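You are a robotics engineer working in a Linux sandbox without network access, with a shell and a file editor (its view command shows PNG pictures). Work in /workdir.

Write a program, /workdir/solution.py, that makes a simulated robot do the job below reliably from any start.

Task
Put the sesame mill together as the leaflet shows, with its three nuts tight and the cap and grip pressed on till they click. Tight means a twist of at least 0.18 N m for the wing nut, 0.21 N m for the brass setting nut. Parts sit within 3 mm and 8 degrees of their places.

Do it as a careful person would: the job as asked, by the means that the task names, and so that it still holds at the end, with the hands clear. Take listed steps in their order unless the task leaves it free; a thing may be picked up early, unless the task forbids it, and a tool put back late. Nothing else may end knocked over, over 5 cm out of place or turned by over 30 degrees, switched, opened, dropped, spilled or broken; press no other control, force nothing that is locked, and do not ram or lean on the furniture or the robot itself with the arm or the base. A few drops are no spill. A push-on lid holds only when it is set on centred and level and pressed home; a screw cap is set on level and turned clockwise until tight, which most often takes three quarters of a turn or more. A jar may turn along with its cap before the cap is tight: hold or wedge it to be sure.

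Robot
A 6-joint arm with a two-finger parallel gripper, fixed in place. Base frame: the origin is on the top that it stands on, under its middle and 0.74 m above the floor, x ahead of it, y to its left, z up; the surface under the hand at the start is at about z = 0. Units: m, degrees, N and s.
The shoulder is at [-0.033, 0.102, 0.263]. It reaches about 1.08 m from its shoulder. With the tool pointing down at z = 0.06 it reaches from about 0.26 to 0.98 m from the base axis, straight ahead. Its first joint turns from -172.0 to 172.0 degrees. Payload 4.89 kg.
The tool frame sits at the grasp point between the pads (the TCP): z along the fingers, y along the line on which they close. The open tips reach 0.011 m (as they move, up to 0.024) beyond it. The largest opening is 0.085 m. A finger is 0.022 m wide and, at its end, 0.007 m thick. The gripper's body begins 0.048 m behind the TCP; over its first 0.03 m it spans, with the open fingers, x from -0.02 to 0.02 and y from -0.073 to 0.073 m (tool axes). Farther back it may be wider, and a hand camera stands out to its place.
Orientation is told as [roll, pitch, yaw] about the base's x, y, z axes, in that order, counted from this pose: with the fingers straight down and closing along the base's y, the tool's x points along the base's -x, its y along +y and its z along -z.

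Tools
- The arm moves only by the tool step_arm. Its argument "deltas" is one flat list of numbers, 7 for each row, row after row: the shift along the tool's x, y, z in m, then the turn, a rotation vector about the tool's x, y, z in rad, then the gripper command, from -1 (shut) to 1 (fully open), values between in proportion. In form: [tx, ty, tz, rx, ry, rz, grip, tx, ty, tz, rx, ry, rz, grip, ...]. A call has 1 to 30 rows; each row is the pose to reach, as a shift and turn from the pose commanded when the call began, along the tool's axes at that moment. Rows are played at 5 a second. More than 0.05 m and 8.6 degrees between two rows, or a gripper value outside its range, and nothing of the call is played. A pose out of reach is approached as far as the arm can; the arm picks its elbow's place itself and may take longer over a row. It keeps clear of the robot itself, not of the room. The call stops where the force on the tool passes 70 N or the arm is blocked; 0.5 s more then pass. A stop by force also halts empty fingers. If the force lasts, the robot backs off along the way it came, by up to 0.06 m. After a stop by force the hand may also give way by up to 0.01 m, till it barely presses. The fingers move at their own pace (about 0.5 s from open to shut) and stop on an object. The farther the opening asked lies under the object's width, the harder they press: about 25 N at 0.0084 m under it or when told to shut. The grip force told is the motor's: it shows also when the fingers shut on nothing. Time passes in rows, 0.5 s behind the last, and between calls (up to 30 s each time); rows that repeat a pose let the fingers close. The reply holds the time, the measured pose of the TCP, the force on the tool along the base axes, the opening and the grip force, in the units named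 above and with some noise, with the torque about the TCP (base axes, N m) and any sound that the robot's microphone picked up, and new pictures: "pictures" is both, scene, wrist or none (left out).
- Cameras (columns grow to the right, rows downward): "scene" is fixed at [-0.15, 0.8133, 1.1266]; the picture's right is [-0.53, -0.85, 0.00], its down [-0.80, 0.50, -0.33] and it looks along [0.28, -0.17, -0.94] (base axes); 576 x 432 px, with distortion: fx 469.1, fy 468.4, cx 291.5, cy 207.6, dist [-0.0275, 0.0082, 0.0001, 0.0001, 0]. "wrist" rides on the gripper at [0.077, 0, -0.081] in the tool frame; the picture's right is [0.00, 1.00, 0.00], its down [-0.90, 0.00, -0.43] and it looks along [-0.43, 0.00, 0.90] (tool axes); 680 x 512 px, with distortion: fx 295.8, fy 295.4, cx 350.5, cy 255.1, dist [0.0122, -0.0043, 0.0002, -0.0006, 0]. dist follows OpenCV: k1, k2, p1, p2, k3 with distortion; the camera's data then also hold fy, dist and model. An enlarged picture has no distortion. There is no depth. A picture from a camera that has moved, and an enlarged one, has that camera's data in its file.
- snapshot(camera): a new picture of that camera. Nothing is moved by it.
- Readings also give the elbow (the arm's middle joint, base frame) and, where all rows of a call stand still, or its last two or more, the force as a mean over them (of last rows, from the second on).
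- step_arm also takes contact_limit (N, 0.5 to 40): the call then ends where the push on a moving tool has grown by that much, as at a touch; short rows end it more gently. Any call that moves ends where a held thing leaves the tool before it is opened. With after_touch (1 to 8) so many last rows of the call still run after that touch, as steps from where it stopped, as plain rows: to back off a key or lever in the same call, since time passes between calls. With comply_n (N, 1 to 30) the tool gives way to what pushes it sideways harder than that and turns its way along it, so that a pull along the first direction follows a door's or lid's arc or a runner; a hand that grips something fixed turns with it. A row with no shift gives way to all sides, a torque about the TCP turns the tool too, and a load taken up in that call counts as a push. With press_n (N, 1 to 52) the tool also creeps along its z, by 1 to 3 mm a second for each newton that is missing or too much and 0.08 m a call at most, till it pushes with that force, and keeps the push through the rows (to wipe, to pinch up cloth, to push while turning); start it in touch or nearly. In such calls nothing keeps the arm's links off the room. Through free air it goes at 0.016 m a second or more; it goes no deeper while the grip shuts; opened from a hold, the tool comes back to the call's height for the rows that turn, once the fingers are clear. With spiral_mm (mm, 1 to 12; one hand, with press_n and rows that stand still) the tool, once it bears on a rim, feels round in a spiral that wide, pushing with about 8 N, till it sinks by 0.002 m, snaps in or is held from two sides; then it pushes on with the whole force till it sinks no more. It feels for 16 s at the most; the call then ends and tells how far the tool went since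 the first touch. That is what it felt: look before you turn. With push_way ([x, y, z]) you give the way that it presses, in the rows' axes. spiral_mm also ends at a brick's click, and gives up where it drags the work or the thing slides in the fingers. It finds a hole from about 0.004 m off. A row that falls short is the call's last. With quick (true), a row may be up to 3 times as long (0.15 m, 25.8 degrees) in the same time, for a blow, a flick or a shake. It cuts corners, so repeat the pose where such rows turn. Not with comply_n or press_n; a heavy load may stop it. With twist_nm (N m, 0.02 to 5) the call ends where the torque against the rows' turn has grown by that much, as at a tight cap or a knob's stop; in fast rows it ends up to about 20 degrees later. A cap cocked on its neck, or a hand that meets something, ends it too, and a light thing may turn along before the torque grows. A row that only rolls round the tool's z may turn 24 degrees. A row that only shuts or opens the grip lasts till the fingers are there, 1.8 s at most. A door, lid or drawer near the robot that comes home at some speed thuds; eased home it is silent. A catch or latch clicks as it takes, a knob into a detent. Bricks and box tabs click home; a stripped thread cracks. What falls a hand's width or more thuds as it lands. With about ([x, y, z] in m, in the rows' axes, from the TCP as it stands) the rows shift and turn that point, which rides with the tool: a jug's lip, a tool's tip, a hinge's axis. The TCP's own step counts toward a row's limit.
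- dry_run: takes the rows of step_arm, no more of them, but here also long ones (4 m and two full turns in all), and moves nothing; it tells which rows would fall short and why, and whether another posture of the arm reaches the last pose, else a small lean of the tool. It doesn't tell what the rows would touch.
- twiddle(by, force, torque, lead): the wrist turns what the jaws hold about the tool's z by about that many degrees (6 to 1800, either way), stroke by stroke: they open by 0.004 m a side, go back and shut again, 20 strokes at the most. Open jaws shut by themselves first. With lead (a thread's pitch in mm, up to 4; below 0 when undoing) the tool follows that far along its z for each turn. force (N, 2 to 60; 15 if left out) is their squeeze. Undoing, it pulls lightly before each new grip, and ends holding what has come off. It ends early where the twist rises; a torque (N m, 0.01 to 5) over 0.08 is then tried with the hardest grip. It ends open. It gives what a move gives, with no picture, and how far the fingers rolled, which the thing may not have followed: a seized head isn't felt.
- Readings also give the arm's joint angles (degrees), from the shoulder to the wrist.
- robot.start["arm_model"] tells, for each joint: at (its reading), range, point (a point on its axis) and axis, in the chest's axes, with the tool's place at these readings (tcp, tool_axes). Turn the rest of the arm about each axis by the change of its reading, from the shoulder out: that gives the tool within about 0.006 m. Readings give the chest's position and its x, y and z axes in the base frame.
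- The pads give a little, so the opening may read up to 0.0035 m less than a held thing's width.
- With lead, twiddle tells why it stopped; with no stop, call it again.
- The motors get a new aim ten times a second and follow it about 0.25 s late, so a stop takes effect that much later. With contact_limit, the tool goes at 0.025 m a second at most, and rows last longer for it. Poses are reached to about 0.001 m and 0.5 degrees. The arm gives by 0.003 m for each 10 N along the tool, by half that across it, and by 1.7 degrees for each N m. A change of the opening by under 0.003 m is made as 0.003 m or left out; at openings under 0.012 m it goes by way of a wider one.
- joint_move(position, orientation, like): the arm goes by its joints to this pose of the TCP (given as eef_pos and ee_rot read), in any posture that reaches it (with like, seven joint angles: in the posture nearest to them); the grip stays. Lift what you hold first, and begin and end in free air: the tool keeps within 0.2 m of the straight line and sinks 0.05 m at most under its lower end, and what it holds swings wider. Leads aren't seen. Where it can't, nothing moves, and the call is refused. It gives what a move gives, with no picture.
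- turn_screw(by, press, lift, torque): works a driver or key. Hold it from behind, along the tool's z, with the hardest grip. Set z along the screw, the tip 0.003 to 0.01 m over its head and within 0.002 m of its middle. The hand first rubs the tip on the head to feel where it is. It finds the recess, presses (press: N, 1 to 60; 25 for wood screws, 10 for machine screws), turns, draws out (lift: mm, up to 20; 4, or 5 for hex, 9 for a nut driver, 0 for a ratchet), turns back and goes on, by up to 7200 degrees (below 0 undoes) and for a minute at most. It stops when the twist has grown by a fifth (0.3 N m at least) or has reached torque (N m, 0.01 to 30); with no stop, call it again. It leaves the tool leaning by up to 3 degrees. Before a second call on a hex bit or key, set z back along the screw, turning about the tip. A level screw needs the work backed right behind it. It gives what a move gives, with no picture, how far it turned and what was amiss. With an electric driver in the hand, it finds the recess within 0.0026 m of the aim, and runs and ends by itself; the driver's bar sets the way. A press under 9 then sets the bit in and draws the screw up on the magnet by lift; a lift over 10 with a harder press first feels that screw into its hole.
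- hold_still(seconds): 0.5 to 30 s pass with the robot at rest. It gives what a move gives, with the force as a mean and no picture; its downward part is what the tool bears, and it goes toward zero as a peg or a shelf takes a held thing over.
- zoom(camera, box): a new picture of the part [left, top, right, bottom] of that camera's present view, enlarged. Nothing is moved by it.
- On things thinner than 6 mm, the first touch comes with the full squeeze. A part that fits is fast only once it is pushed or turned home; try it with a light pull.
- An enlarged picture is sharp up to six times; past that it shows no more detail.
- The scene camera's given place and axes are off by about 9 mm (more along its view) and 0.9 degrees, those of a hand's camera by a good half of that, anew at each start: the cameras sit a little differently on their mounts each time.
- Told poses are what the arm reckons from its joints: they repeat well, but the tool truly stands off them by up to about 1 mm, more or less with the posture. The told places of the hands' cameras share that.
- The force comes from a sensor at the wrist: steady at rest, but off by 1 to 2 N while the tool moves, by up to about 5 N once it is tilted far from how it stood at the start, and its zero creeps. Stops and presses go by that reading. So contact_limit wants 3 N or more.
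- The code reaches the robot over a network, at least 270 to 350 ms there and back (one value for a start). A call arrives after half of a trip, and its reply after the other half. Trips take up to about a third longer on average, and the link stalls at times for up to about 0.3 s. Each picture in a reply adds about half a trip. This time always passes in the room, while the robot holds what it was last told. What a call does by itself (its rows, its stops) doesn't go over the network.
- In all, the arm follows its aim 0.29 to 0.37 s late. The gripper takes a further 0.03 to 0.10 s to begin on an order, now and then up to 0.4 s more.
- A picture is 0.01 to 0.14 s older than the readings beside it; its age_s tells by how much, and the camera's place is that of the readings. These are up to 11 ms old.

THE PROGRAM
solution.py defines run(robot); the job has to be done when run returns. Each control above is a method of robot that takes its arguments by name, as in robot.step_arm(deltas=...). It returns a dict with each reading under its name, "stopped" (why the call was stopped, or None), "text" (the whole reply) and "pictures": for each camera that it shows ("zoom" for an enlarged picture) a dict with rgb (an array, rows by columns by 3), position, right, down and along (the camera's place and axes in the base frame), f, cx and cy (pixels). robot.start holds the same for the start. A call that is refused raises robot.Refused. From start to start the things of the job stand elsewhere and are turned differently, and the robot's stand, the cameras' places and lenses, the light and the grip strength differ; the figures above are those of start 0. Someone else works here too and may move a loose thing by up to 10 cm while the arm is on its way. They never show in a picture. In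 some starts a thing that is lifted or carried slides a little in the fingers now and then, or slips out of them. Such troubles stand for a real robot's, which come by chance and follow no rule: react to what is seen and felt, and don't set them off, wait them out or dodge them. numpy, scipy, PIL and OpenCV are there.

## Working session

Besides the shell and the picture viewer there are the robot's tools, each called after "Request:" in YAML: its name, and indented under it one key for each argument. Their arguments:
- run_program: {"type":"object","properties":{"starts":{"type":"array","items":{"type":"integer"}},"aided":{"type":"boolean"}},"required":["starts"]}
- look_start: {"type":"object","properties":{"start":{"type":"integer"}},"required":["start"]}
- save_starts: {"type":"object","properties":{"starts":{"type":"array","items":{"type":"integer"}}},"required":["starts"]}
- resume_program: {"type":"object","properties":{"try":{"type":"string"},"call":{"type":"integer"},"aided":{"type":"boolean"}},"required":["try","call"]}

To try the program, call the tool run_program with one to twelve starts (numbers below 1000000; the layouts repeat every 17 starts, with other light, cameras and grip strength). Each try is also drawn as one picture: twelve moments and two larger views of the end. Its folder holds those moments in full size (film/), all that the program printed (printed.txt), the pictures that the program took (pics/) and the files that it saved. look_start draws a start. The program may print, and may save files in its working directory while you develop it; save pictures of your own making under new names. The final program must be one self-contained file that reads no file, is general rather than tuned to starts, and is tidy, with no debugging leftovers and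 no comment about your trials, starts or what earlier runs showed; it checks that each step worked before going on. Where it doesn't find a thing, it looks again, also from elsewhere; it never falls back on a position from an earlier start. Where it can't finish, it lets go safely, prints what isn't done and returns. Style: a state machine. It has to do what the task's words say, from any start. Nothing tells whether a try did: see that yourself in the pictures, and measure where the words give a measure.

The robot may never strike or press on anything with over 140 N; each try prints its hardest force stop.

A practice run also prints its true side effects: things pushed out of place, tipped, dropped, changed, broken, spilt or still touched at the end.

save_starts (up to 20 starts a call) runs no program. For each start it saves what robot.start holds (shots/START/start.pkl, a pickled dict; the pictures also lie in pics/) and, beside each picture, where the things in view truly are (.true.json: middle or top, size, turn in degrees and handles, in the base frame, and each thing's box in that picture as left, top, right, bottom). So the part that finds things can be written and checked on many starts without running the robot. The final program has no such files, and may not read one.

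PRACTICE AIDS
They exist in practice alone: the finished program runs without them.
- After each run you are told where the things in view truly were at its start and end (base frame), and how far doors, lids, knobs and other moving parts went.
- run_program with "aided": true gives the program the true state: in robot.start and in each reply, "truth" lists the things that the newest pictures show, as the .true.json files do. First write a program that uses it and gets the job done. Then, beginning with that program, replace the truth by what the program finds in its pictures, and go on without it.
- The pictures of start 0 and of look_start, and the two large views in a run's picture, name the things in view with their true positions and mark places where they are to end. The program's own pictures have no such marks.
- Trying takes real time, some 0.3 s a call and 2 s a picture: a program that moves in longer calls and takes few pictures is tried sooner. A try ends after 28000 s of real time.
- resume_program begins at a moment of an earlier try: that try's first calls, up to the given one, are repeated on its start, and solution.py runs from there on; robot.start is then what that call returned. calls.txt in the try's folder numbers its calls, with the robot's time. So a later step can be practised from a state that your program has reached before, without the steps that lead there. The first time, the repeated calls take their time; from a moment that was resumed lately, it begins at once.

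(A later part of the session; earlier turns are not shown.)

Request:
run_program:
  starts: [12,13,14,15,16,17,18,19,20,25]
  aided: true

```text
start 12: the program ran to its end; ended at 2674 s after 934 calls; force stops 0; side effects: none; picture: runs/048_start12/film.png
truly, at the start (base frame, m): meal drawer middle [0.33, 0.43, 0.017], turned -103.0 degrees; short brass bush middle [0.139, 0.73, 0.007], turned -87.0 degrees; lower grinding disc middle [0.077, 0.929, 0.006], turned -81.0 degrees; mill runner middle [0.074, 0.731, 0.033], turned -71.0 degrees; mill housing middle [0.216, 0.911, 0.022], turned -109.0 degrees; white spacer middle [0.156, 0.214, 0.006], turned -52.0 degrees; white spacer middle [0.247, 0.21, 0.006], turned -56.0 degrees; steel hopper middle [0.238, 0.721, 0.016], turned -70.0 degrees; mill crank middle [0.348, 0.309, 0.012], turned -83.0 degrees; blue collar middle [0.088, 0.386, 0.004], turned -66.0 degrees; wing nut middle [0.196, 0.45, 0.01], turned -124.0 degrees; wing nut middle [0.104, 0.315, 0.01], turned -90.0 degrees; crank grip middle [0.232, 0.358, 0.018], turned -75.0 degrees; brass setting nut middle [0.109, 0.482, 0.007], turned -113.0 degrees; axle cap middle [0.024, 0.342, 0.008], turned -76.0 degrees
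truly, at the end (base frame, m): meal drawer middle [0.239, 0.6, 0.025], turned -90.0 degrees; lower grinding disc middle [0.25, 0.6, 0.06], turned 90.0 degrees; mill runner middle [0.25, 0.6, 0.1], turned -84.0 degrees; mill housing middle [0.25, 0.6, 0.076], turned -89.0 degrees; white spacer middle [0.25, 0.536, 0.068], turned -127.0 degrees; white spacer middle [0.25, 0.664, 0.068], turned 56.0 degrees; steel hopper middle [0.25, 0.6, 0.102], turned -86.0 degrees; mill crank middle [0.254, 0.565, 0.132], turned -84.0 degrees; blue collar middle [0.231, 0.594, 0.105], turned -79.0 degrees; wing nut middle [0.25, 0.536, 0.083], turned 43.0 degrees; wing nut middle [0.25, 0.664, 0.083], turned -136.0 degrees; crank grip middle [0.232, 0.358, 0.018], turned -75.0 degrees; brass setting nut middle [0.109, 0.482, 0.007], turned -113.0 degrees; axle cap middle [0.024, 0.342, 0.008], turned -76.0 degrees; mill leaflet middle [0.468, 0.706, 0.133], turned -82.0 degrees
brass bush: test drop
runner: it is no longer where it was
first spacer: test drop
second spacer: it is no longer where it was
first wing nut: test drop
second wing nut: test drop
crank: test drop
blue collar: test drop
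blue collar: it is not to be seen
blue collar: it is not to be seen
blue collar: it is not to be seen
blue collar: it is not to be seen
blue collar: it is not to be seen
blue collar: it is not to be seen
blue collar: it is not to be seen
blue collar: it is not to be seen
blue collar: it is not to be seen
blue collar: it is not to be seen
blue collar: it is not to be seen
blue collar: it is not to be seen
Not done: blue collar, brass setting nut, axle cap, crank grip

start 13: the program ran to its end; ended at 2083 s after 752 calls; force stops 0; side effects: none; picture: runs/048_start13/film.png
truly, at the start (base frame, m): meal drawer middle [0.235, 0.476, 0.017], turned -108.0 degrees; short brass bush middle [0.109, 0.667, 0.007], turned -95.0 degrees; lower grinding disc middle [0.053, 0.873, 0.006], turned -123.0 degrees; mill runner middle [0.174, 0.825, 0.033], turned -73.0 degrees; mill housing middle [0.197, 0.965, 0.022], turned -91.0 degrees; white spacer middle [0.13, 0.254, 0.006], turned -80.0 degrees; white spacer middle [0.272, 0.261, 0.006], turned -72.0 degrees; steel hopper middle [0.302, 0.795, 0.016], turned -75.0 degrees; mill crank middle [0.331, 0.351, 0.012], turned -55.0 degrees; blue collar middle [0.205, 0.332, 0.004], turned -95.0 degrees; wing nut middle [0.253, 0.391, 0.01], turned -108.0 degrees; wing nut middle [0.253, 0.323, 0.01], turned -82.0 degrees; crank grip middle [0.112, 0.446, 0.018], turned -68.0 degrees; brass setting nut middle [0.136, 0.504, 0.007], turned -86.0 degrees; axle cap middle [0.116, 0.321, 0.008], turned -61.0 degrees; thumb nut middle [0.223, 0.126, 0.009], turned 180.0 degrees
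truly, at the end (base frame, m): meal drawer middle [0.239, 0.6, 0.025], turned -90.0 degrees; mill runner middle [0.25, 0.6, 0.1], turned 151.0 degrees; mill housing middle [0.25, 0.6, 0.076], turned -90.0 degrees; white spacer middle [0.25, 0.536, 0.068], turned 121.0 degrees; white spacer middle [0.25, 0.664, 0.068], turned 168.0 degrees; steel hopper middle [0.25, 0.6, 0.102], turned -74.0 degrees; mill crank middle [0.249, 0.565, 0.134], turned -91.0 degrees; blue collar middle [0.251, 0.6, 0.138], turned -122.0 degrees; wing nut middle [0.25, 0.536, 0.083], turned -141.0 degrees; wing nut middle [0.25, 0.664, 0.083], turned 47.0 degrees; crank grip middle [0.249, 0.528, 0.152], turned -78.0 degrees; brass setting nut middle [0.25, 0.6, 0.149], turned -104.0 degrees; axle cap middle [0.25, 0.6, 0.168], turned -61.0 degrees
runner: test drop
housing: deltas must be a list of 7 to 210 entries
first spacer: test drop
second wing nut: test drop
crank grip: test drop
The mill is together.

start 14: the program ran to its end; ended at 3661 s after 767 calls; force stops 0; side effects: mill drawer on the floor; picture: runs/048_start14/film.png
truly, at the start (base frame, m): meal drawer middle [0.253, 0.438, 0.017], turned -99.0 degrees; short brass bush middle [0.159, 0.674, 0.007], turned -83.0 degrees; lower grinding disc middle [0.151, 0.863, 0.006], turned -91.0 degrees; mill runner middle [0.045, 0.725, 0.033], turned -92.0 degrees; mill housing middle [0.259, 0.96, 0.022], turned -81.0 degrees; white spacer middle [0.226, 0.275, 0.006], turned -98.0 degrees; white spacer middle [0.322, 0.211, 0.006], turned -121.0 degrees; steel hopper middle [0.239, 0.746, 0.016], turned -74.0 degrees; mill crank middle [0.296, 0.338, 0.012], turned -90.0 degrees; blue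 collar middle [0.149, 0.382, 0.004], turned -106.0 degrees; wing nut middle [0.105, 0.364, 0.01], turned -107.0 degrees; wing nut middle [0.178, 0.32, 0.01], turned -89.0 degrees; crank grip middle [0.104, 0.461, 0.018], turned -128.0 degrees; brass setting nut middle [0.1, 0.532, 0.007], turned -82.0 degrees; axle cap middle [0.016, 0.395, 0.008], turned -126.0 degrees
truly, at the end (base frame, m): short brass bush middle [0.159, 0.674, 0.007], turned -83.0 degrees; lower grinding disc middle [0.151, 0.863, 0.006], turned -91.0 degrees; mill runner middle [0.045, 0.725, 0.033], turned -92.0 degrees; mill housing middle [0.259, 0.96, 0.022], turned -81.0 degrees; steel hopper middle [0.239, 0.746, 0.016], turned -74.0 degrees; blue collar middle [0.149, 0.382, 0.004], turned -106.0 degrees; wing nut middle [0.105, 0.364, 0.01], turned -107.0 degrees; wing nut middle [0.178, 0.32, 0.01], turned -89.0 degrees; crank grip middle [0.104, 0.461, 0.018], turned -128.0 degrees; brass setting nut middle [0.1, 0.532, 0.007], turned -82.0 degrees; axle cap middle [0.016, 0.395, 0.008], turned -126.0 degrees; mill leaflet middle [0.489, 0.638, 0.133], turned -103.0 degrees
drawer: test drop
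drawer: it is not to be seen
drawer: it is not to be seen
drawer: it is not to be seen
drawer: it is not to be seen
drawer: it is not to be seen
drawer: it is not to be seen
drawer: it is not to be seen
drawer: it is not to be seen
drawer: it is not to be seen
drawer: it is not to be seen
drawer: it is not to be seen
Not done: drawer, brass bush, lower disc, runner, housing, first spacer, second spacer, first wing nut, second wing nut, hopper, crank, blue collar, brass setting nut, axle cap, crank grip

start 15: the program ran to its end; ended at 3278 s after 953 calls; force stops 0; side effects: none; picture: runs/048_start15/film.png
truly, at the start (base frame, m): meal drawer middle [0.241, 0.491, 0.017], turned -90.0 degrees; short brass bush middle [0.07, 0.613, 0.007], turned -60.0 degrees; lower grinding disc middle [0.109, 0.81, 0.006], turned -83.0 degrees; mill runner middle [0.092, 0.681, 0.033], turned -84.0 degrees; mill housing middle [0.306, 0.925, 0.022], turned -104.0 degrees; white spacer middle [0.08, 0.344, 0.006], turned -101.0 degrees; white spacer middle [0.37, 0.238, 0.006], turned -105.0 degrees; steel hopper middle [0.302, 0.747, 0.016], turned -69.0 degrees; mill crank middle [0.256, 0.32, 0.012], turned -79.0 degrees; blue collar middle [0.166, 0.367, 0.004], turned -100.0 degrees; wing nut middle [0.329, 0.462, 0.01], turned -101.0 degrees; wing nut middle [0.34, 0.314, 0.01], turned -85.0 degrees; crank grip middle [0.043, 0.515, 0.018], turned -62.0 degrees; brass setting nut middle [0.141, 0.509, 0.007], turned -100.0 degrees; axle cap middle [0.122, 0.384, 0.008], turned -122.0 degrees; forming tube middle [0.303, 0.052, 0.017], turned -90.0 degrees
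truly, at the end (base frame, m): meal drawer middle [0.238, 0.6, 0.025], turned -90.0 degrees; lower grinding disc middle [0.25, 0.6, 0.06], turned -90.0 degrees; mill runner middle [0.25, 0.6, 0.1], turned -88.0 degrees; mill housing middle [0.25, 0.6, 0.076], turned 90.0 degrees; white spacer middle [0.25, 0.664, 0.068], turned 109.0 degrees; white spacer middle [0.25, 0.536, 0.068], turned -31.0 degrees; steel hopper middle [0.239, 0.604, 0.11], turned -63.0 degrees; mill crank middle [0.256, 0.32, 0.012], turned -79.0 degrees; blue collar middle [0.166, 0.367, 0.004], turned -100.0 degrees; wing nut middle [0.25, 0.664, 0.083], turned -135.0 degrees; wing nut middle [0.25, 0.536, 0.083], turned -135.0 degrees; crank grip middle [0.043, 0.515, 0.018], turned -62.0 degrees; brass setting nut middle [0.141, 0.509, 0.007], turned -100.0 degrees; axle cap middle [0.122, 0.384, 0.008], turned -122.0 degrees; mill leaflet middle [0.484, 0.669, 0.133], turned -93.0 degrees
drawer: test drop
lower disc: test drop
first spacer: test drop
second wing nut: test drop
second wing nut: the fingers have no room round it
hopper: test drop
hopper: it is not between the pads
hopper: it is not to be seen
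hopper: it is not to be seen
hopper: it is not to be seen
hopper: it is not to be seen
hopper: it is not between the pads
hopper: it is not between the pads
Not done: hopper, crank, blue collar, brass setting nut, axle cap, crank grip

start 16: the program ran to its end; ended at 2030 s after 703 calls; force stops 0; side effects: none; picture: runs/048_start16/film.png
truly, at the start (base frame, m): meal drawer middle [0.367, 0.499, 0.017], turned -103.0 degrees; short brass bush middle [0.188, 0.687, 0.007], turned -68.0 degrees; lower grinding disc middle [0.07, 0.864, 0.006], turned -55.0 degrees; mill runner middle [0.042, 0.724, 0.033], turned -121.0 degrees; mill housing middle [0.318, 0.945, 0.022], turned -64.0 degrees; white spacer middle [0.204, 0.24, 0.006], turned -71.0 degrees; white spacer middle [0.262, 0.282, 0.006], turned -96.0 degrees; steel hopper middle [0.283, 0.75, 0.016], turned -104.0 degrees; mill crank middle [0.278, 0.357, 0.012], turned -71.0 degrees; blue collar middle [0.04, 0.345, 0.004], turned -91.0 degrees; wing nut middle [0.243, 0.476, 0.01], turned -101.0 degrees; wing nut middle [0.102, 0.283, 0.01], turned -110.0 degrees; crank grip middle [0.183, 0.521, 0.018], turned -128.0 degrees; brass setting nut middle [0.072, 0.58, 0.007], turned -62.0 degrees; axle cap middle [0.162, 0.292, 0.008], turned -70.0 degrees
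truly, at the end (base frame, m): meal drawer middle [0.239, 0.6, 0.025], turned -90.0 degrees; mill runner middle [0.251, 0.6, 0.1], turned -148.0 degrees; mill housing middle [0.25, 0.6, 0.076], turned 90.0 degrees; white spacer middle [0.25, 0.663, 0.068], turned 133.0 degrees; white spacer middle [0.25, 0.535, 0.068], turned 123.0 degrees; steel hopper middle [0.25, 0.599, 0.102], turned -104.0 degrees; mill crank middle [0.251, 0.566, 0.134], turned -89.0 degrees; blue collar middle [0.25, 0.6, 0.138], turned -92.0 degrees; wing nut middle [0.25, 0.664, 0.083], turned -137.0 degrees; wing nut middle [0.25, 0.536, 0.083], turned 97.0 degrees; crank grip middle [0.252, 0.528, 0.152], turned -98.0 degrees; brass setting nut middle [0.25, 0.6, 0.149], turned -46.0 degrees; axle cap middle [0.25, 0.6, 0.168], turned -45.0 degrees
drawer: test drop
brass bush: test drop
runner: test drop
first spacer: test drop
second spacer: test drop
second wing nut: test drop
crank: test drop
axle cap: test drop
The mill is together.

start 17: the program ran to its end; ended at 4204 s after 1096 calls; force stops 0; side effects: none; picture: runs/048_start17/film.png
truly, at the start (base frame, m): meal drawer middle [0.305, 0.436, 0.017], turned -73.0 degrees; short brass bush middle [0.075, 0.712, 0.007], turned -86.0 degrees; lower grinding disc middle [0.083, 0.899, 0.006], turned -66.0 degrees; mill runner middle [0.085, 0.807, 0.033], turned -94.0 degrees; mill housing middle [0.401, 0.924, 0.022], turned -124.0 degrees; white spacer middle [0.167, 0.294, 0.006], turned -98.0 degrees; steel hopper middle [0.23, 0.732, 0.016], turned -82.0 degrees; mill crank middle [0.362, 0.322, 0.012], turned -82.0 degrees; blue collar middle [0.102, 0.384, 0.004], turned -114.0 degrees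; wing nut middle [0.089, 0.445, 0.01], turned -86.0 degrees; wing nut middle [0.297, 0.28, 0.01], turned -89.0 degrees; crank grip middle [0.011, 0.449, 0.018], turned -109.0 degrees; brass setting nut middle [0.137, 0.476, 0.007], turned -53.0 degrees; axle cap middle [0.214, 0.323, 0.008], turned -98.0 degrees
truly, at the end (base frame, m): meal drawer middle [0.239, 0.601, 0.025], turned -90.0 degrees; mill runner middle [0.25, 0.6, 0.1], turned -148.0 degrees; mill housing middle [0.251, 0.6, 0.076], turned 90.0 degrees; white spacer middle [0.251, 0.535, 0.068], turned -53.0 degrees; steel hopper middle [0.237, 0.6, 0.11], turned -101.0 degrees; mill crank middle [0.362, 0.322, 0.012], turned -82.0 degrees; blue collar middle [0.102, 0.384, 0.004], turned -114.0 degrees; crank grip middle [0.011, 0.449, 0.018], turned -109.0 degrees; brass setting nut middle [0.137, 0.476, 0.007], turned -53.0 degrees; axle cap middle [0.214, 0.323, 0.008], turned -98.0 degrees; thumb nut middle [0.143, 0.126, 0.009], turned 180.0 degrees; forming tube middle [0.143, 0.052, 0.017], turned -90.0 degrees; thumb nut middle [0.223, 0.126, 0.009], turned 180.0 degrees; forming tube middle [0.223, 0.052, 0.017], turned -90.0 degrees; yellow pattern die middle [0.223, -0.03, 0.008], turned -90.0 degrees; forming tube middle [0.303, 0.052, 0.017], turned -90.0 degrees
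brass bush: test drop
runner: test drop
housing: the arm was stopped on its way: stopped in row 4: the held thing left the tool; the commanded pose is now the measured one
second spacer: it is not between the pads
hopper: test drop
hopper: it is not between the pads
hopper: it is not to be seen
hopper: it is not to be seen
hopper: it is not to be seen
hopper: it is not to be seen
hopper: it is not to be seen
hopper: it is not to be seen
hopper: it is not to be seen
hopper: it is not to be seen
hopper: the arm was stopped on its way: out of reach
Not done: hopper, crank, blue collar, brass setting nut, axle cap, crank grip

start 18: the program ran to its end; ended at 2093 s after 727 calls; force stops 0; side effects: none; picture: runs/048_start18/film.png
truly, at the start (base frame, m): meal drawer middle [0.164, 0.486, 0.017], turned -81.0 degrees; short brass bush middle [0.156, 0.704, 0.007], turned -51.0 degrees; lower grinding disc middle [0.073, 0.898, 0.006], turned -54.0 degrees; mill runner middle [0.071, 0.813, 0.033], turned -96.0 degrees; mill housing middle [0.294, 0.941, 0.022], turned -118.0 degrees; white spacer middle [0.097, 0.294, 0.006], turned -129.0 degrees; white spacer middle [0.409, 0.313, 0.006], turned -76.0 degrees; steel hopper middle [0.254, 0.773, 0.016], turned -76.0 degrees; mill crank middle [0.316, 0.311, 0.012], turned -99.0 degrees; blue collar middle [0.218, 0.35, 0.004], turned -63.0 degrees; wing nut middle [0.299, 0.412, 0.01], turned -93.0 degrees; wing nut middle [0.254, 0.405, 0.01], turned -103.0 degrees; crank grip middle [0.096, 0.387, 0.018], turned -112.0 degrees; brass setting nut middle [0.053, 0.574, 0.007], turned -104.0 degrees; axle cap middle [0.078, 0.34, 0.008], turned -117.0 degrees; forming tube middle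 [0.303, 0.052, 0.017], turned -90.0 degrees
truly, at the end (base frame, m): meal drawer middle [0.238, 0.6, 0.025], turned -90.0 degrees; mill runner middle [0.25, 0.6, 0.1], turned -149.0 degrees; mill housing middle [0.25, 0.6, 0.076], turned -90.0 degrees; white spacer middle [0.25, 0.664, 0.068], turned 81.0 degrees; white spacer middle [0.25, 0.536, 0.068], turned -39.0 degrees; steel hopper middle [0.249, 0.6, 0.102], turned -78.0 degrees; mill crank middle [0.25, 0.565, 0.134], turned -90.0 degrees; blue collar middle [0.25, 0.6, 0.138], turned -48.0 degrees; wing nut middle [0.25, 0.536, 0.083], turned -138.0 degrees; wing nut middle [0.25, 0.664, 0.083], turned -136.0 degrees; crank grip middle [0.25, 0.528, 0.152], turned -112.0 degrees; brass setting nut middle [0.25, 0.6, 0.149], turned 161.0 degrees; axle cap middle [0.25, 0.6, 0.168], turned -117.0 degrees; mill leaflet middle [0.496, 0.687, 0.133], turned -91.0 degrees
lower disc: deltas must be a list of 7 to 210 entries
runner: test drop
housing: deltas must be a list of 7 to 210 entries
first spacer: test drop
crank: test drop
crank: it is no longer where it was
brass setting nut: test drop
The mill is together.

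start 19: the program ran to its end; ended at 1356 s after 441 calls; force stops 0; side effects: mill housing on the floor; picture: runs/048_start19/film.png
truly, at the start (base frame, m): meal drawer middle [0.218, 0.453, 0.017], turned -87.0 degrees; short brass bush middle [0.142, 0.675, 0.007], turned -103.0 degrees; lower grinding disc middle [0.085, 0.933, 0.006], turned -67.0 degrees; mill runner middle [0.152, 0.808, 0.033], turned -60.0 degrees; mill housing middle [0.289, 0.926, 0.022], turned -71.0 degrees; white spacer middle [0.194, 0.196, 0.006], turned -107.0 degrees; white spacer middle [0.325, 0.238, 0.006], turned -88.0 degrees; steel hopper middle [0.277, 0.756, 0.016], turned -90.0 degrees; mill crank middle [0.297, 0.331, 0.012], turned -74.0 degrees; blue collar middle [0.072, 0.358, 0.004], turned -103.0 degrees; wing nut middle [0.191, 0.369, 0.01], turned -111.0 degrees; wing nut middle [0.096, 0.408, 0.01], turned -69.0 degrees; crank grip middle [0.145, 0.375, 0.018], turned -77.0 degrees; brass setting nut middle [0.088, 0.484, 0.007], turned -102.0 degrees; axle cap middle [0.229, 0.33, 0.008], turned -99.0 degrees
truly, at the end (base frame, m): meal drawer middle [0.239, 0.599, 0.025], turned -90.0 degrees; lower grinding disc middle [0.251, 0.6, 0.06], turned 90.0 degrees; mill runner middle [0.25, 0.6, 0.1], turned -28.0 degrees; white spacer middle [0.194, 0.196, 0.006], turned -107.0 degrees; white spacer middle [0.325, 0.238, 0.006], turned -88.0 degrees; steel hopper middle [0.277, 0.756, 0.016], turned -90.0 degrees; mill crank middle [0.297, 0.331, 0.012], turned -74.0 degrees; blue collar middle [0.072, 0.358, 0.004], turned -103.0 degrees; wing nut middle [0.191, 0.369, 0.01], turned -111.0 degrees; wing nut middle [0.096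, 0.408, 0.01], turned -69.0 degrees; crank grip middle [0.145, 0.375, 0.018], turned -77.0 degrees; brass setting nut middle [0.088, 0.484, 0.007], turned -102.0 degrees; axle cap middle [0.229, 0.33, 0.008], turned -99.0 degrees
drawer: it is no longer where it was
brass bush: test drop
housing: test drop
housing: it is not to be seen
housing: it is not to be seen
housing: it is not to be seen
housing: it is not to be seen
housing: it is not to be seen
housing: it is not to be seen
housing: it is not to be seen
housing: it is not to be seen
housing: it is not to be seen
housing: it is not to be seen
Not done: housing, first spacer, second spacer, first wing nut, second wing nut, hopper, crank, blue collar, brass setting nut, axle cap, crank grip

start 20: the program ran to its end; ended at 1730 s after 631 calls; force stops 0; side effects: none; picture: runs/048_start20/film.png
truly, at the start (base frame, m): meal drawer middle [0.188, 0.466, 0.017], turned -106.0 degrees; short brass bush middle [0.112, 0.704, 0.007], turned -117.0 degrees; lower grinding disc middle [0.034, 0.795, 0.006], turned -130.0 degrees; mill runner middle [0.169, 0.829, 0.033], turned -82.0 degrees; mill housing middle [0.387, 0.894, 0.022], turned -94.0 degrees; white spacer middle [0.211, 0.236, 0.006], turned -81.0 degrees; white spacer middle [0.27, 0.218, 0.006], turned -78.0 degrees; steel hopper middle [0.277, 0.721, 0.016], turned -79.0 degrees; mill crank middle [0.383, 0.384, 0.012], turned -58.0 degrees; blue collar middle [0.215, 0.317, 0.004], turned -66.0 degrees; wing nut middle [0.328, 0.473, 0.01], turned -120.0 degrees; wing nut middle [0.307, 0.401, 0.01], turned -122.0 degrees; crank grip middle [0.05, 0.52, 0.018], turned -96.0 degrees; brass setting nut middle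 [0.1, 0.572, 0.007], turned -98.0 degrees; axle cap middle [0.264, 0.359, 0.008], turned -121.0 degrees
truly, at the end (base frame, m): meal drawer middle [0.239, 0.6, 0.025], turned -90.0 degrees; mill runner middle [0.25, 0.6, 0.1], turned -89.0 degrees; mill housing middle [0.251, 0.6, 0.076], turned 90.0 degrees; white spacer middle [-0.104, 1.128, 0.008], turned 126.0 degrees; white spacer middle [0.251, 0.536, 0.068], turned -54.0 degrees; steel hopper middle [0.25, 0.6, 0.102], turned -80.0 degrees; mill crank middle [0.25, 0.566, 0.134], turned -90.0 degrees; blue collar middle [0.25, 0.6, 0.138], turned -83.0 degrees; wing nut middle [0.25, 0.536, 0.083], turned -141.0 degrees; wing nut middle [0.25, 0.664, 0.083], turned -123.0 degrees; crank grip middle [0.25, 0.528, 0.152], turned -102.0 degrees; brass setting nut middle [0.25, 0.6, 0.149], turned -53.0 degrees; axle cap middle [0.25, 0.6, 0.168], turned -106.0 degrees
brass bush: test drop
runner: test drop
first spacer: test drop
first wing nut: test drop
crank: test drop
crank grip: test drop
The mill is together.

start 25: the program ran to its end; ended at 2975 s after 1033 calls; force stops 1, the hardest at 116 N; side effects: mill hopper was dropped, not set down; mill runner was dropped, not set down; mill burr was dropped, not set down; picture: runs/048_start25/film.png
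truly, at the start (base frame, m): meal drawer middle [0.57, 0.114, 0.017], turned -120.0 degrees; short brass bush middle [0.6, 0.432, 0.007], turned -151.0 degrees; lower grinding disc middle [0.714, 0.589, 0.006], turned -149.0 degrees; mill runner middle [0.619, 0.51, 0.033], turned -148.0 degrees; mill housing middle [0.859, 0.486, 0.022], turned -108.0 degrees; white spacer middle [0.373, 0.022, 0.006], turned -102.0 degrees; white spacer middle [0.407, -0.055, 0.006], turned -97.0 degrees; steel hopper middle [0.688, 0.33, 0.016], turned -121.0 degrees; mill crank middle [0.449, 0.012, 0.012], turned -118.0 degrees; blue collar middle [0.342, 0.057, 0.004], turned -129.0 degrees; wing nut middle [0.449, 0.159, 0.01], turned -152.0 degrees; wing nut middle [0.431, 0.097, 0.01], turned -166.0 degrees; crank grip middle [0.338, 0.241, 0.018], turned -121.0 degrees; brass setting nut middle [0.489, 0.24, 0.007], turned -167.0 degrees; axle cap middle [0.381, 0.076, 0.008], turned -121.0 degrees; mill leaflet middle [0.742, -0.017, 0.133], turned -143.0 degrees
truly, at the end (base frame, m): meal drawer middle [0.525, 0.326, 0.025], turned -135.0 degrees; mill runner middle [0.601, 0.248, 0.1], turned 167.0 degrees; mill housing middle [0.601, 0.247, 0.076], turned 45.0 degrees; white spacer middle [0.647, 0.293, 0.068], turned 153.0 degrees; white spacer middle [0.556, 0.202, 0.068], turned 37.0 degrees; steel hopper middle [0.601, 0.248, 0.102], turned 6.0 degrees; mill crank middle [0.578, 0.223, 0.134], turned -134.0 degrees; blue collar middle [0.601, 0.248, 0.138], turned -106.0 degrees; wing nut middle [0.556, 0.202, 0.083], turned 175.0 degrees; wing nut middle [0.646, 0.293, 0.083], turned 177.0 degrees; crank grip middle [0.551, 0.196, 0.152], turned -134.0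 degrees; brass setting nut middle [0.601, 0.247, 0.149], turned -142.0 degrees; axle cap middle [0.601, 0.247, 0.168], turned -91.0 degrees; mill leaflet middle [0.742, -0.017, 0.133], turned -143.0 degrees
drawer: test drop
drawer: the arm was stopped on its way: stopped in row 4: the force on the tool passed its limit at 116 N (the readings are from after the stop); the commanded pose is now the measured one
lower disc: test drop
runner: test drop
housing: the arm was stopped on its way: stopped in row 4: the held thing left the tool; the commanded pose is now the measured one
second spacer: deltas must be a list of 7 to 210 entries
second wing nut: test drop
hopper: test drop
hopper: the arm was stopped on its way: stopped in row 11: the held thing left the tool; the commanded pose is now the measured one
hopper: the arm was stopped on its way: stopped in row 6: the held thing left the tool; the commanded pose is now the measured one
hopper: it has moved in the fingers
crank: test drop
crank: the fingers met something beside it
crank grip: test drop
The mill is together.
```

```bash
cd /workdir; grep -v found runs/048_start25/log.txt | sed -n '/DROP drawer/,/STATE take brass bush/p' | cut -c1-210 | head -40; echo; grep -v found runs/048_start20/log.txt | sed -n '/DROP first spacer/,/STATE take first wing/p' | cut -c1-230 | head -50
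```

```text
45 DROP drawer row 9 of 15 [-78.  -0. 205.]
45 STATE recover drawer t=114
49 STATE find drawer t=120
59   examine drawer [0.1 0.2] 0.48 | est [434.1 181.8  18.2] true [436 180  27] t26 y132.0 z[0.0, 0.053]
59 STATE take drawer t=172
62   confirm drawer [0.61 0.37 0.  ] 0.55 | est [434.7 182.2  18.2] true [436 180  27] t26 y132.0 z[0.0, 0.053]
65 STATE put drawer t=198
67   inspect drawer [ 0.06 -0.02 -0.05 -0.13  0.04] 0.42 | est [517.1 331.5  44.7] true [520 330  60] t5 y-135.0 z[0.037, 0.083]
74 STATE push drawer t=217
78     > step_arm stops so far: 1, the hardest at 116 N
78     > step_arm stopped in row 4: the force on the tool passed its limit at 116 N (the readings are from after the stop); the commanded pose is now the measured one
78 STATE recover drawer t=227
79     > hold_still stops so far: 1, the hardest at 116 N
80     > step_arm stops so far: 1, the hardest at 116 N
81     > step_arm stops so far: 1, the hardest at 116 N
82     > step_arm stops so far: 1, the hardest at 116 N
82 STATE check drawer t=234
83     > step_arm stops so far: 1, the hardest at 116 N
84   seated drawer [-1.14  1.19  0.01 -0.13] 0.58 | est [591.2 257.5  25. ] true [525 326  25] t0 y-135.0 z[0.008, 0.042]
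84 STATE choose drawer t=236
84 STATE take brass bush t=236

186 DROP first spacer row 4 of 24 [ 110. -287.  205.]
186 STATE recover first spacer t=499
190 STATE find first spacer t=504
200   examine first spacer [0.1  0.32] 0.74 | est [347.8 252.3   6. ] true [211 236   6] t0 y-81.0 z[0.0, 0.012] [347 252   6] t180 y-129.0 z[0.0, 0.012]
200 STATE take first spacer t=528
203   confirm first spacer [-0.1   0.08  0.  ] 0.71 | est [347.7 252.4   6. ] true [211 236   6] t0 y-81.0 z[0.0, 0.012] [347 252   6] t180 y-129.0 z[0.0, 0.012]
206 STATE put first spacer t=547
208   inspect first spacer [ 0.4   0.32  0.36 -0.03  0.  ] 0.87 | est [251.  536.4 101.3] true [211 236   6] t0 y-81.0 z[0.0, 0.012] [251 536 101] t180 y-54.0 z[0.095, 0.107]
213 STATE check first spacer t=563
215   seated first spacer [-0.01 -0.31  0.69 -0.  ] 0.75
215 STATE choose first spacer t=568
215 STATE take second spacer t=568
218   confirm second spacer [ 0.02 -0.16  0.  ] 0.79
221 STATE put second spacer t=582
223   inspect second spacer [ 0.1   0.27 -0.07 -0.03  0.  ] 0.69
228 STATE check second spacer t=598
230   seated second spacer [-0.02  0.1   0.47  0.  ] 0.71 | est [250.7 664.1  68.5] true [250 664  68] t0 y-66.0 z[0.062, 0.074] [251 536  68] t180 y-54.0 z[0.062, 0.074]
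230 STATE choose second spacer t=602
230 STATE take first wing nut t=602
```

View /workdir/runs/048_start25/film.png

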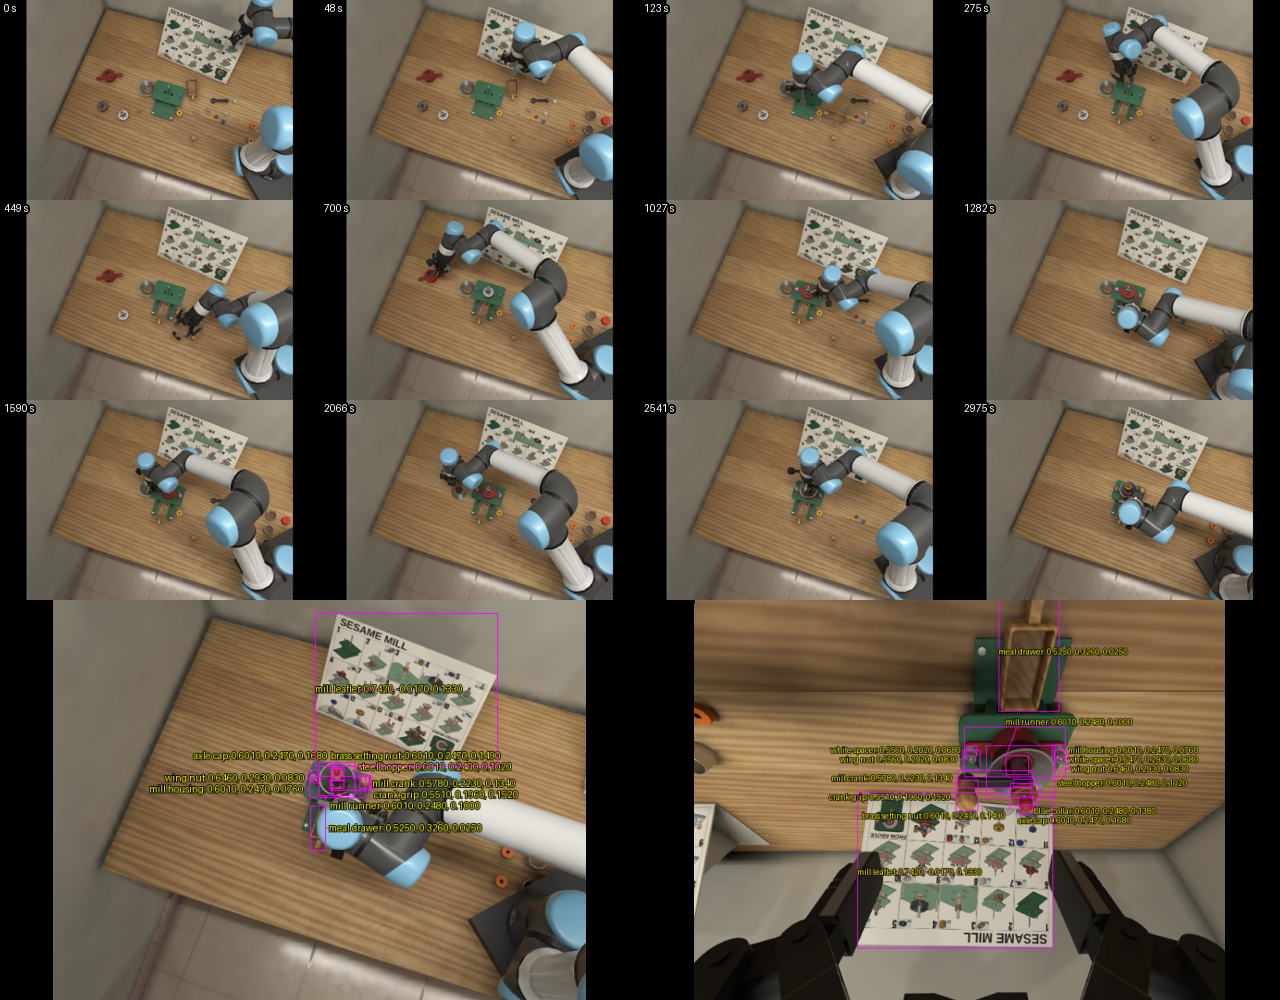

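```bash
cd /workdir; ls; wc -l src/*.py; cat src/g_fit.py
```

```text
__pycache__
ba.py
build.sh
cal.py
core.py
dev_base.py
dev_bush.py
dev_drop.py
dev_plant.py
dev_probe.py
dev_reach.py
dev_survey.py
dev_turn.py
dev_x.py
dev_y.py
dev_z.py
devlib.py
final.py
fit0.py
jt.py
lib0.py
mont.py
pics
rect.py
rep.py
replay.py
runs
sheet.py
shots
solution.py
src
src_025
src_026
src_027
src_030
src_030b
src_031
src_034
src_036
src_039
src_040
src_043
src_old1
start0
stats.py
sub.py
t1.py
t10.py
t11.py
t12.py
t13.py
t14.py
t15.py
t16.py
t17.py
t18.py
t19.py
t2.py
t20.py
t21.py
t22.py
t23.py
t24.py
t25.py
t26.py
t27.py
t28.py
t29.py
t3.py
t30.py
t31.py
t32.py
t33.py
t34.py
t35.py
t36.py
t37.py
t38.py
t39.py
t4.py
t40.py
t41.py
t42.py
t43.py
t44.py
t45.py
t46.py
t47.py
t48.py
t49.py
t5.py
t50.py
t51.py
t52.py
t53.py
t54.py
t55.py
t56.py
t57.py
t6.py
t7.py
t8.py
t9.py
tmp
   413 src/a_geom.py
   308 src/b_vision.py
   262 src/c_arm.py
   309 src/d_scene.py
   210 src/e_parts.py
   216 src/f_hand.py
   109 src/g_fit.py
   253 src/h_job.py
  2080 total


# ---------------------------------------------------------------- fastening

FIRM_TWIST = 0.26  # N m; more than either kind of nut has to have


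def slide_in(hand, seat):
    """Sets the held drawer on the plate and slides it in as far as seat."""
    arm, start = hand.arm, hand.arm.pose @ hand.held
    arm.move(raised(arm.aim, 0.5 - hand.height_over(seat)), step=5, contact_limit=7, rest=1)
    if not arm.move(shift(*(seat - start)[:2, 3]) @ arm.aim, step=5, contact_limit=9, rest=1):
        raise Setback('it does not enter its slot')
    hand.lower(seat, 5)


def push_home(hand, drawer):
    """Pushes the drawer to its stop, with a finger on either side of its handle."""
    arm, mill = hand.arm, hand.bench.mill

    def behind(x):
        return mill @ shift(x - 58.3, 0, PLATE_TOP + 17) @ FINGERS_DOWN @ turn(y=-20) @ shift(z=-tip_reach(22))

    start = behind((inverse(mill) @ drawer.pose)[0, 3] - 10)
    hand.travel(raised(start, 50), opening=22)
    if not arm.move(start, step=6, contact_limit=7):
        raise Setback('the fingers met something behind it')
    arm.move(behind(6), step=5, contact_limit=12)
    arm.go(behind(-30), raised(behind(-30), 60), step=15)


def screw(hand, nut, seat):
    """Runs a nut down its thread stroke by stroke, and tightens it; tells whether it is tight."""
    arm, thread, winged = hand.arm, nut.thread, nut.kind == 'wing nut'
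    width, foot, yaw = nut.holds[0].width, max(nut.pose[2, 3], seat[2, 3]), yaw_of(nut.pose)
    lean, stroke = (7, 180) if winged else (0, 300)  # leaning keeps the knuckles off the axle

    def stand(yaw):
        toward_axle = bearing((hand.bench.mill - seat)[:3, 3])
        return hand_at((*seat[:2, 3], foot + 7), yaw, lean, toward_axle) @ shift(z=4 - tip_reach(width))

    def wound_back():
        """The place to grip from which the wrist has far to roll; a wing nut is taken between its wings."""
        if winged:
            return min(stand(yaw), stand(yaw + 180), key=lambda tool: abs(posture(tool)[1] + 75))
        return stand(posture(stand(0))[0] + 152)

    def roll(by, per_row, **options):
        parts = np.linspace(0, 1, int(np.ceil(by / per_row)) + 1)[1:]
        return arm.play([arm.aim @ shift(z=thread.pitch * by * part / 360) @ turn(z=by * part)
                         for part in (*parts, 1)], **options)

    def grip():
        """Takes the nut, and tells the twist that the hand reads when it is free."""
        arm.sync()
        arm.move(wound_back(), step=7, contact_limit=8, rest=1)
        idle = arm.twist
        arm.set_opening(SHUT)
        if abs(arm.gap - width) > 2.5:
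            raise Setback('it is not between the pads')
        return idle

    def let_go():
        arm.set_opening(width + 10)
        lift = 20 * winged
        arm.go(raised(arm.aim, lift), raised(wound_back(), lift), rest=1)

    def tighten(idle):
        """Turns on in small steps till the twist is reached, or it proves that the nut still runs free."""
        twists = [0.0]
        while max(twists) < thread.tight and len(twists) < (37 if max(twists) > 0.1 else 11):
            roll(3, 3)
            twists.append(arm.twist - idle)
        DEBUG_NOTE('tighten', nut.name, _, round(foot, 1), np.round(twists, 2), arm.gap)
        return max(twists)

    hand.travel(raised(wound_back(), 25), opening=width + 10)
    snug, twist = False, 0.0
    for _ in range(int((nut.travel + 3) / thread.pitch * 2) + 8):
        idle, begun = grip(), posture(arm.pose)[1]
        if snug:
            snug, twist = False, tighten(idle)
        else:
            per_row = 12 if foot > seat[2, 3] + 1.5 else 7
            snug = not roll(min(stroke, 29 * per_row, ROLL_LIMIT - 3 - begun), per_row, twist_nm=0.09)
        foot = max(foot - thread.pitch * (posture(arm.pose)[1] - begun) / 360, seat[2, 3])
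        yaw = yaw_of(arm.pose @ FINGERS_DOWN)
        if twist > FIRM_TWIST:
            break
        let_go()
    arm.set_opening(width + 12)
    arm.go(raised(arm.aim, 30), step=10)
    return twist > FIRM_TWIST


def press(hand, part, seat):
    """Presses on a part with the shut fingertips, harder and harder till it clicks or the push is at its limit."""
    arm, clicks = hand.arm, hand.arm.clicks
    top = part.pose[2, 3] + part.height
    over = hand_at((*seat[:2, 3], top + 6), yaw_of(hand.bench.mill)) @ shift(z=-tip_reach(SHUT))
    hand.travel(over, opening=SHUT)
    idle = arm.force[2]
    arm.move(raised(over, seat[2, 3] + part.height - top - 12), step=3, contact_limit=4)
    for _ in range(20):
        if arm.force[2] - idle > 52 or arm.clicks > clicks:
            break
        arm.play([raised(arm.aim, -2)] * 2)
    DEBUG_NOTE('press', part.name, round(arm.force[2] - idle), arm.clicks - clicks, round(arm.pose[2, 3] - tip_reach(0), 1))
    arm.go(raised(over, 20), step=8)
```

```bash
cd /workdir; cat src/h_job.py
```

```text
# ---------------------------------------------------------------- the job

class Job:
    """The state machine: each state is a method that returns the next state, or None at the end."""

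    MOST_STEPS = 50  # for one part

    def __init__(self, robot):
        self.troubles = Setback, robot.Refused, ValueError  # the last where a picture gives nothing to fit
        self.arm = Arm(robot)
        self.bench = Bench(self.arm, leaflet_order())
        self.hand = Hand(self.arm, self.bench)
        self.part = self.bench.parts[0]
        self.last_seen, self.clicks = None, 0

    def run(self, state=None):
        state = state or self.find_mill
        while state is not None:
            DEBUG_STATE(self, state)
            try:
                state = state()
            except self.troubles as trouble:
                print(f'{self.part.name}: {trouble}')
                state = self.recover
            self.part.steps += 1
            if self.part.steps > self.MOST_STEPS:
                state = self.give_up()

    def waiting(self):
        return [part for part in self.bench.parts if not part.done]

    def seat(self, part):
        """Where the part belongs; the crank follows the runner's hexagon, and the grip the crank's pin."""
        seat, poses = self.bench.mill @ part.seat, {other.kind: other.pose for other in self.bench.parts}
        if part.kind == 'crank':
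            return seat @ turn(z=wrap(yaw_of(inverse(seat) @ poses['runner']), 60))
        if part.kind == 'grip':
            return upright(*(self.bench.mill[:3, 3] + heading(yaw_of(poses['crank'])) * CRANK_THROW)[:2], seat[2, 3])
        return seat

    def drop_offs(self, hold):
        """The poses in which the hand may let go of the part, if it has it in this hold."""
        part = self.part
        if part.kind == 'drawer':
            return [self.seat(part) @ shift(x=-74 - hold.tool[0, 3])]
        return twins(raised(self.seat(part), part.travel), 0 if part.thread else part.shape.period)

    def find_mill(self):
        self.bench.find_mill()
        return self.survey

    def survey(self):
        self.bench.survey()
        return self.choose

    def choose(self):
        """Goes on to the next part; before the drawer, to any part that stands in its way."""
        if not self.waiting():
            return self.finish
        self.part, *later = self.waiting()
        self.last_seen, self.clicks = None, self.arm.clicks
        for part in later if self.part.kind == 'drawer' else []:
            if part.pose is not None and self.bench.in_lane(part) and part.steps < self.MOST_STEPS / 4:
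                self.part = part
                return self.set_aside
        if self.part.kind == 'grip':
            return self.measure_crank
        return self.find if self.part.pose is None else self.take

    def measure_crank(self):
        """The crank droops till its nut is tight, so its pin is measured only now, from above."""
        bench = self.bench
        crank = next(part for part in bench.parts if part.kind == 'crank')
        seat, yaw = bench.mill @ crank.seat, yaw_of(bench.mill)
        self.hand.travel(hand_at(carry(bench.mill, (0, -45, 235)), yaw), opening=FULL_OPENING)
        view = self.arm.look(crank.middle(seat), crank.radius + 8)
        pose, share = fit([view], crank.shape, seat, 1, 30, bench.solids(but=crank))
        DEBUG('crank', crank, view, seat, pose, np.r_[(pose - seat)[:3, 3], yaw_of(inverse(seat) @ pose)], share)
        if share > 0.4:
            crank.pose = pose
        return self.find if self.part.pose is None else self.take

    def find(self):
        """Looks for the part round its last known place, then on its seat, then on the whole table."""
        part, bench = self.part, self.bench
        part.pose, part.mounted, seat = None, False, self.seat(part)
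        by_its_seat = self.last_seen is not None and length((self.last_seen - seat[:3, 3])[:2]) < 60
        if self.last_seen is not None and not by_its_seat:
            bench.search(part, self.last_seen)
        if part.pose is None and self.last_seen is not None and bench.off_seat(part, seat) is not None:
            part.mounted = True
            return self.check
        if by_its_seat:
            bench.search(part, self.last_seen)
        if part.pose is None:
            bench.hunt(part, bench.survey(yaw=(40, -40, 90, 0, -90)[part.steps % 5]), bench.mill[:3, 3], 600)
        if part.pose is None:
            raise Setback('it is not to be seen')
        return self.take if part is self.waiting()[0] else self.choose

    def take(self):
        part, hand = self.part, self.hand
        self.last_seen = part.middle()
        hold = hand.plan_hold(part, self.drop_offs) if tilt_of(part.pose) < 20 else None
        if hold is None:
            return self.set_aside
        hand.hover(part, hold)
        if not self.bench.confirm(part):
            raise Setback('it is no longer where it was')
        hand.grasp(part, hold)
        hand.lift(part)
        return self.put

    def set_aside(self):
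        """Stands a part on a free place: one that has fallen over, is in the way or can't be taken where it is."""
        part, hand = self.part, self.hand
        self.last_seen = part.middle()
        if not part.examined:
            part.pose = self.bench.examine(part, self.last_seen)
            if part.pose is None:
                raise Setback('it is no longer where it was')
        hold = hand.plan_shift(part)
        if hold is None:
            return self.make_room
        hand.hover(part, hold)
        hand.grasp(part, hold, slack=hold.width / (1 if part.kind == 'wing nut' else 8))  # wings flip in the grip
        hand.lift(part)
        if tilt_of(part.pose) > 20:  # should it come to lie like this again, another hold is due
            part.doubts.append((hold, 4))
        hand.set_down(part)
        self.last_seen = part.middle()
        return self.find

    def make_room(self):
        """Goes on to the nearest loose part that stands in the fingers' way and can itself be set aside."""
        def gap(other):
            return length(other.middle() - self.part.middle()) - other.radius - self.part.radius

        others = [other for other in self.waiting() if other is not self.part and other.pose is not None]
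        for other in sorted(others, key=gap):
            if gap(other) < 60 and other.steps < self.MOST_STEPS / 4 and self.hand.plan_shift(other) is not None:
                self.part = other
                return self.set_aside
        raise Setback('the fingers have no room round it')

    def put(self):
        part, hand = self.part, self.hand
        seat, _ = best_seat(self.drop_offs(hand.hold), hand.held, hand.hold.opening, self.bench.cloud(but=part))
        if part.kind == 'drawer':
            hand.bring(part, self.seat(part) @ shift(-106, 0, 20))
            slide_in(hand, seat)
        else:
            hand.bring(part, raised(seat, part.entry + 5 - seat[2, 3]))
            hand.insert(part, seat)
        part.mounted = True
        hand.release(part, 215)
        return self.push if part.kind == 'drawer' else self.check

    def check(self):
        """Looks at the part in the mill, and goes on to what it still needs."""
        part, seat = self.part, self.seat(self.part)
        off = self.bench.off_seat(part, seat)
        if off is None:
            part.mounted, self.last_seen = False, seat[:3, 3]
            raise Setback('it is not in its place')
        if part.kind == 'drawer' and off > 2:
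            return self.push
        if off < part.travel + 3 and not part.fastened:
            return self.tighten if part.thread else self.press_on
        askew = abs(wrap(yaw_of(inverse(seat) @ part.pose), part.shape.period or 360))
        if off > 3 or askew > MOST_ASKEW.get(part.kind, 360) + part.steps // 15:
            return self.reseat
        part.done = True
        return self.choose

    def reseat(self):
        """Takes hold of a part that hangs over its seat or stands askew on it, and lowers it again."""
        part, hand = self.part, self.hand
        seat = min(self.drop_offs(part.holds[0]), key=lambda seat: length(turn_vector(inverse(seat) @ part.pose)))
        hold = hand.plan_hold(part, lambda hold: [seat])
        if hold is None:
            raise Setback('the fingers have no room round it')
        hand.hover(part, hold)
        hand.grasp(part, hold)
        over = raised(seat, part.pose[2, 3] + 1.5 - seat[2, 3])
        self.arm.move(over @ inverse(hand.held), step=3, contact_limit=10, rest=1)
        if tilt_of(part.pose) > 20:  # a cocked part is taken off, to be measured in the fingers
            part.mounted = False
            return self.put
        hand.insert(part, seat)
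        hand.release(part, 215)
        return self.check

    def push(self):
        push_home(self.hand, self.part)
        return self.check

    def tighten(self):
        part = self.part
        part.fastened = screw(self.hand, part, self.seat(part))
        if not part.fastened:
            raise Setback('it is not tight yet')
        return self.check

    def press_on(self):
        part = self.part
        press(self.hand, part, self.seat(part))
        part.fastened = self.arm.clicks > self.clicks
        if not part.fastened:
            raise Setback('it has not clicked')
        return self.check

    def free_hand(self):
        """Lets go of a held part where it is safe, and lifts the hand clear."""
        part, hand, arm = self.part, self.hand, self.arm
        arm.wait()
        if hand.holding():
            now = arm.pose @ hand.held
            if now[2, 3] < part.entry - 6 and apart(now, self.seat(part)) < 5:
                part.mounted = True
                hand.release(part, 215)
            else:
                hand.set_down(part)
                self.last_seen = part.middle()
        else:
            if hand.hold is not None:
                self.last_seen, hand.hold = arm.pose[:3, 3], None
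            arm.set_opening(min(max(arm.opening, arm.gap + 10), FULL_OPENING))
            arm.move(raised(arm.aim, 15), step=8)
        arm.move(self.bench.rise(), step=25)

    def recover(self):
        self.free_hand()
        if self.bench.leaflet is None:
            return self.find_mill
        return self.check if self.part.mounted else self.find

    def give_up(self):
        try:
            self.free_hand()
        except self.troubles as trouble:
            print(f'The hand could not be cleared: {trouble}')
        print('Not done:', ', '.join(part.name for part in self.waiting()))

    def finish(self):
        self.arm.move(self.bench.rise(300), opening=FULL_OPENING)
        print('The mill is together.')


def run(robot):
    Job(robot).run()
```

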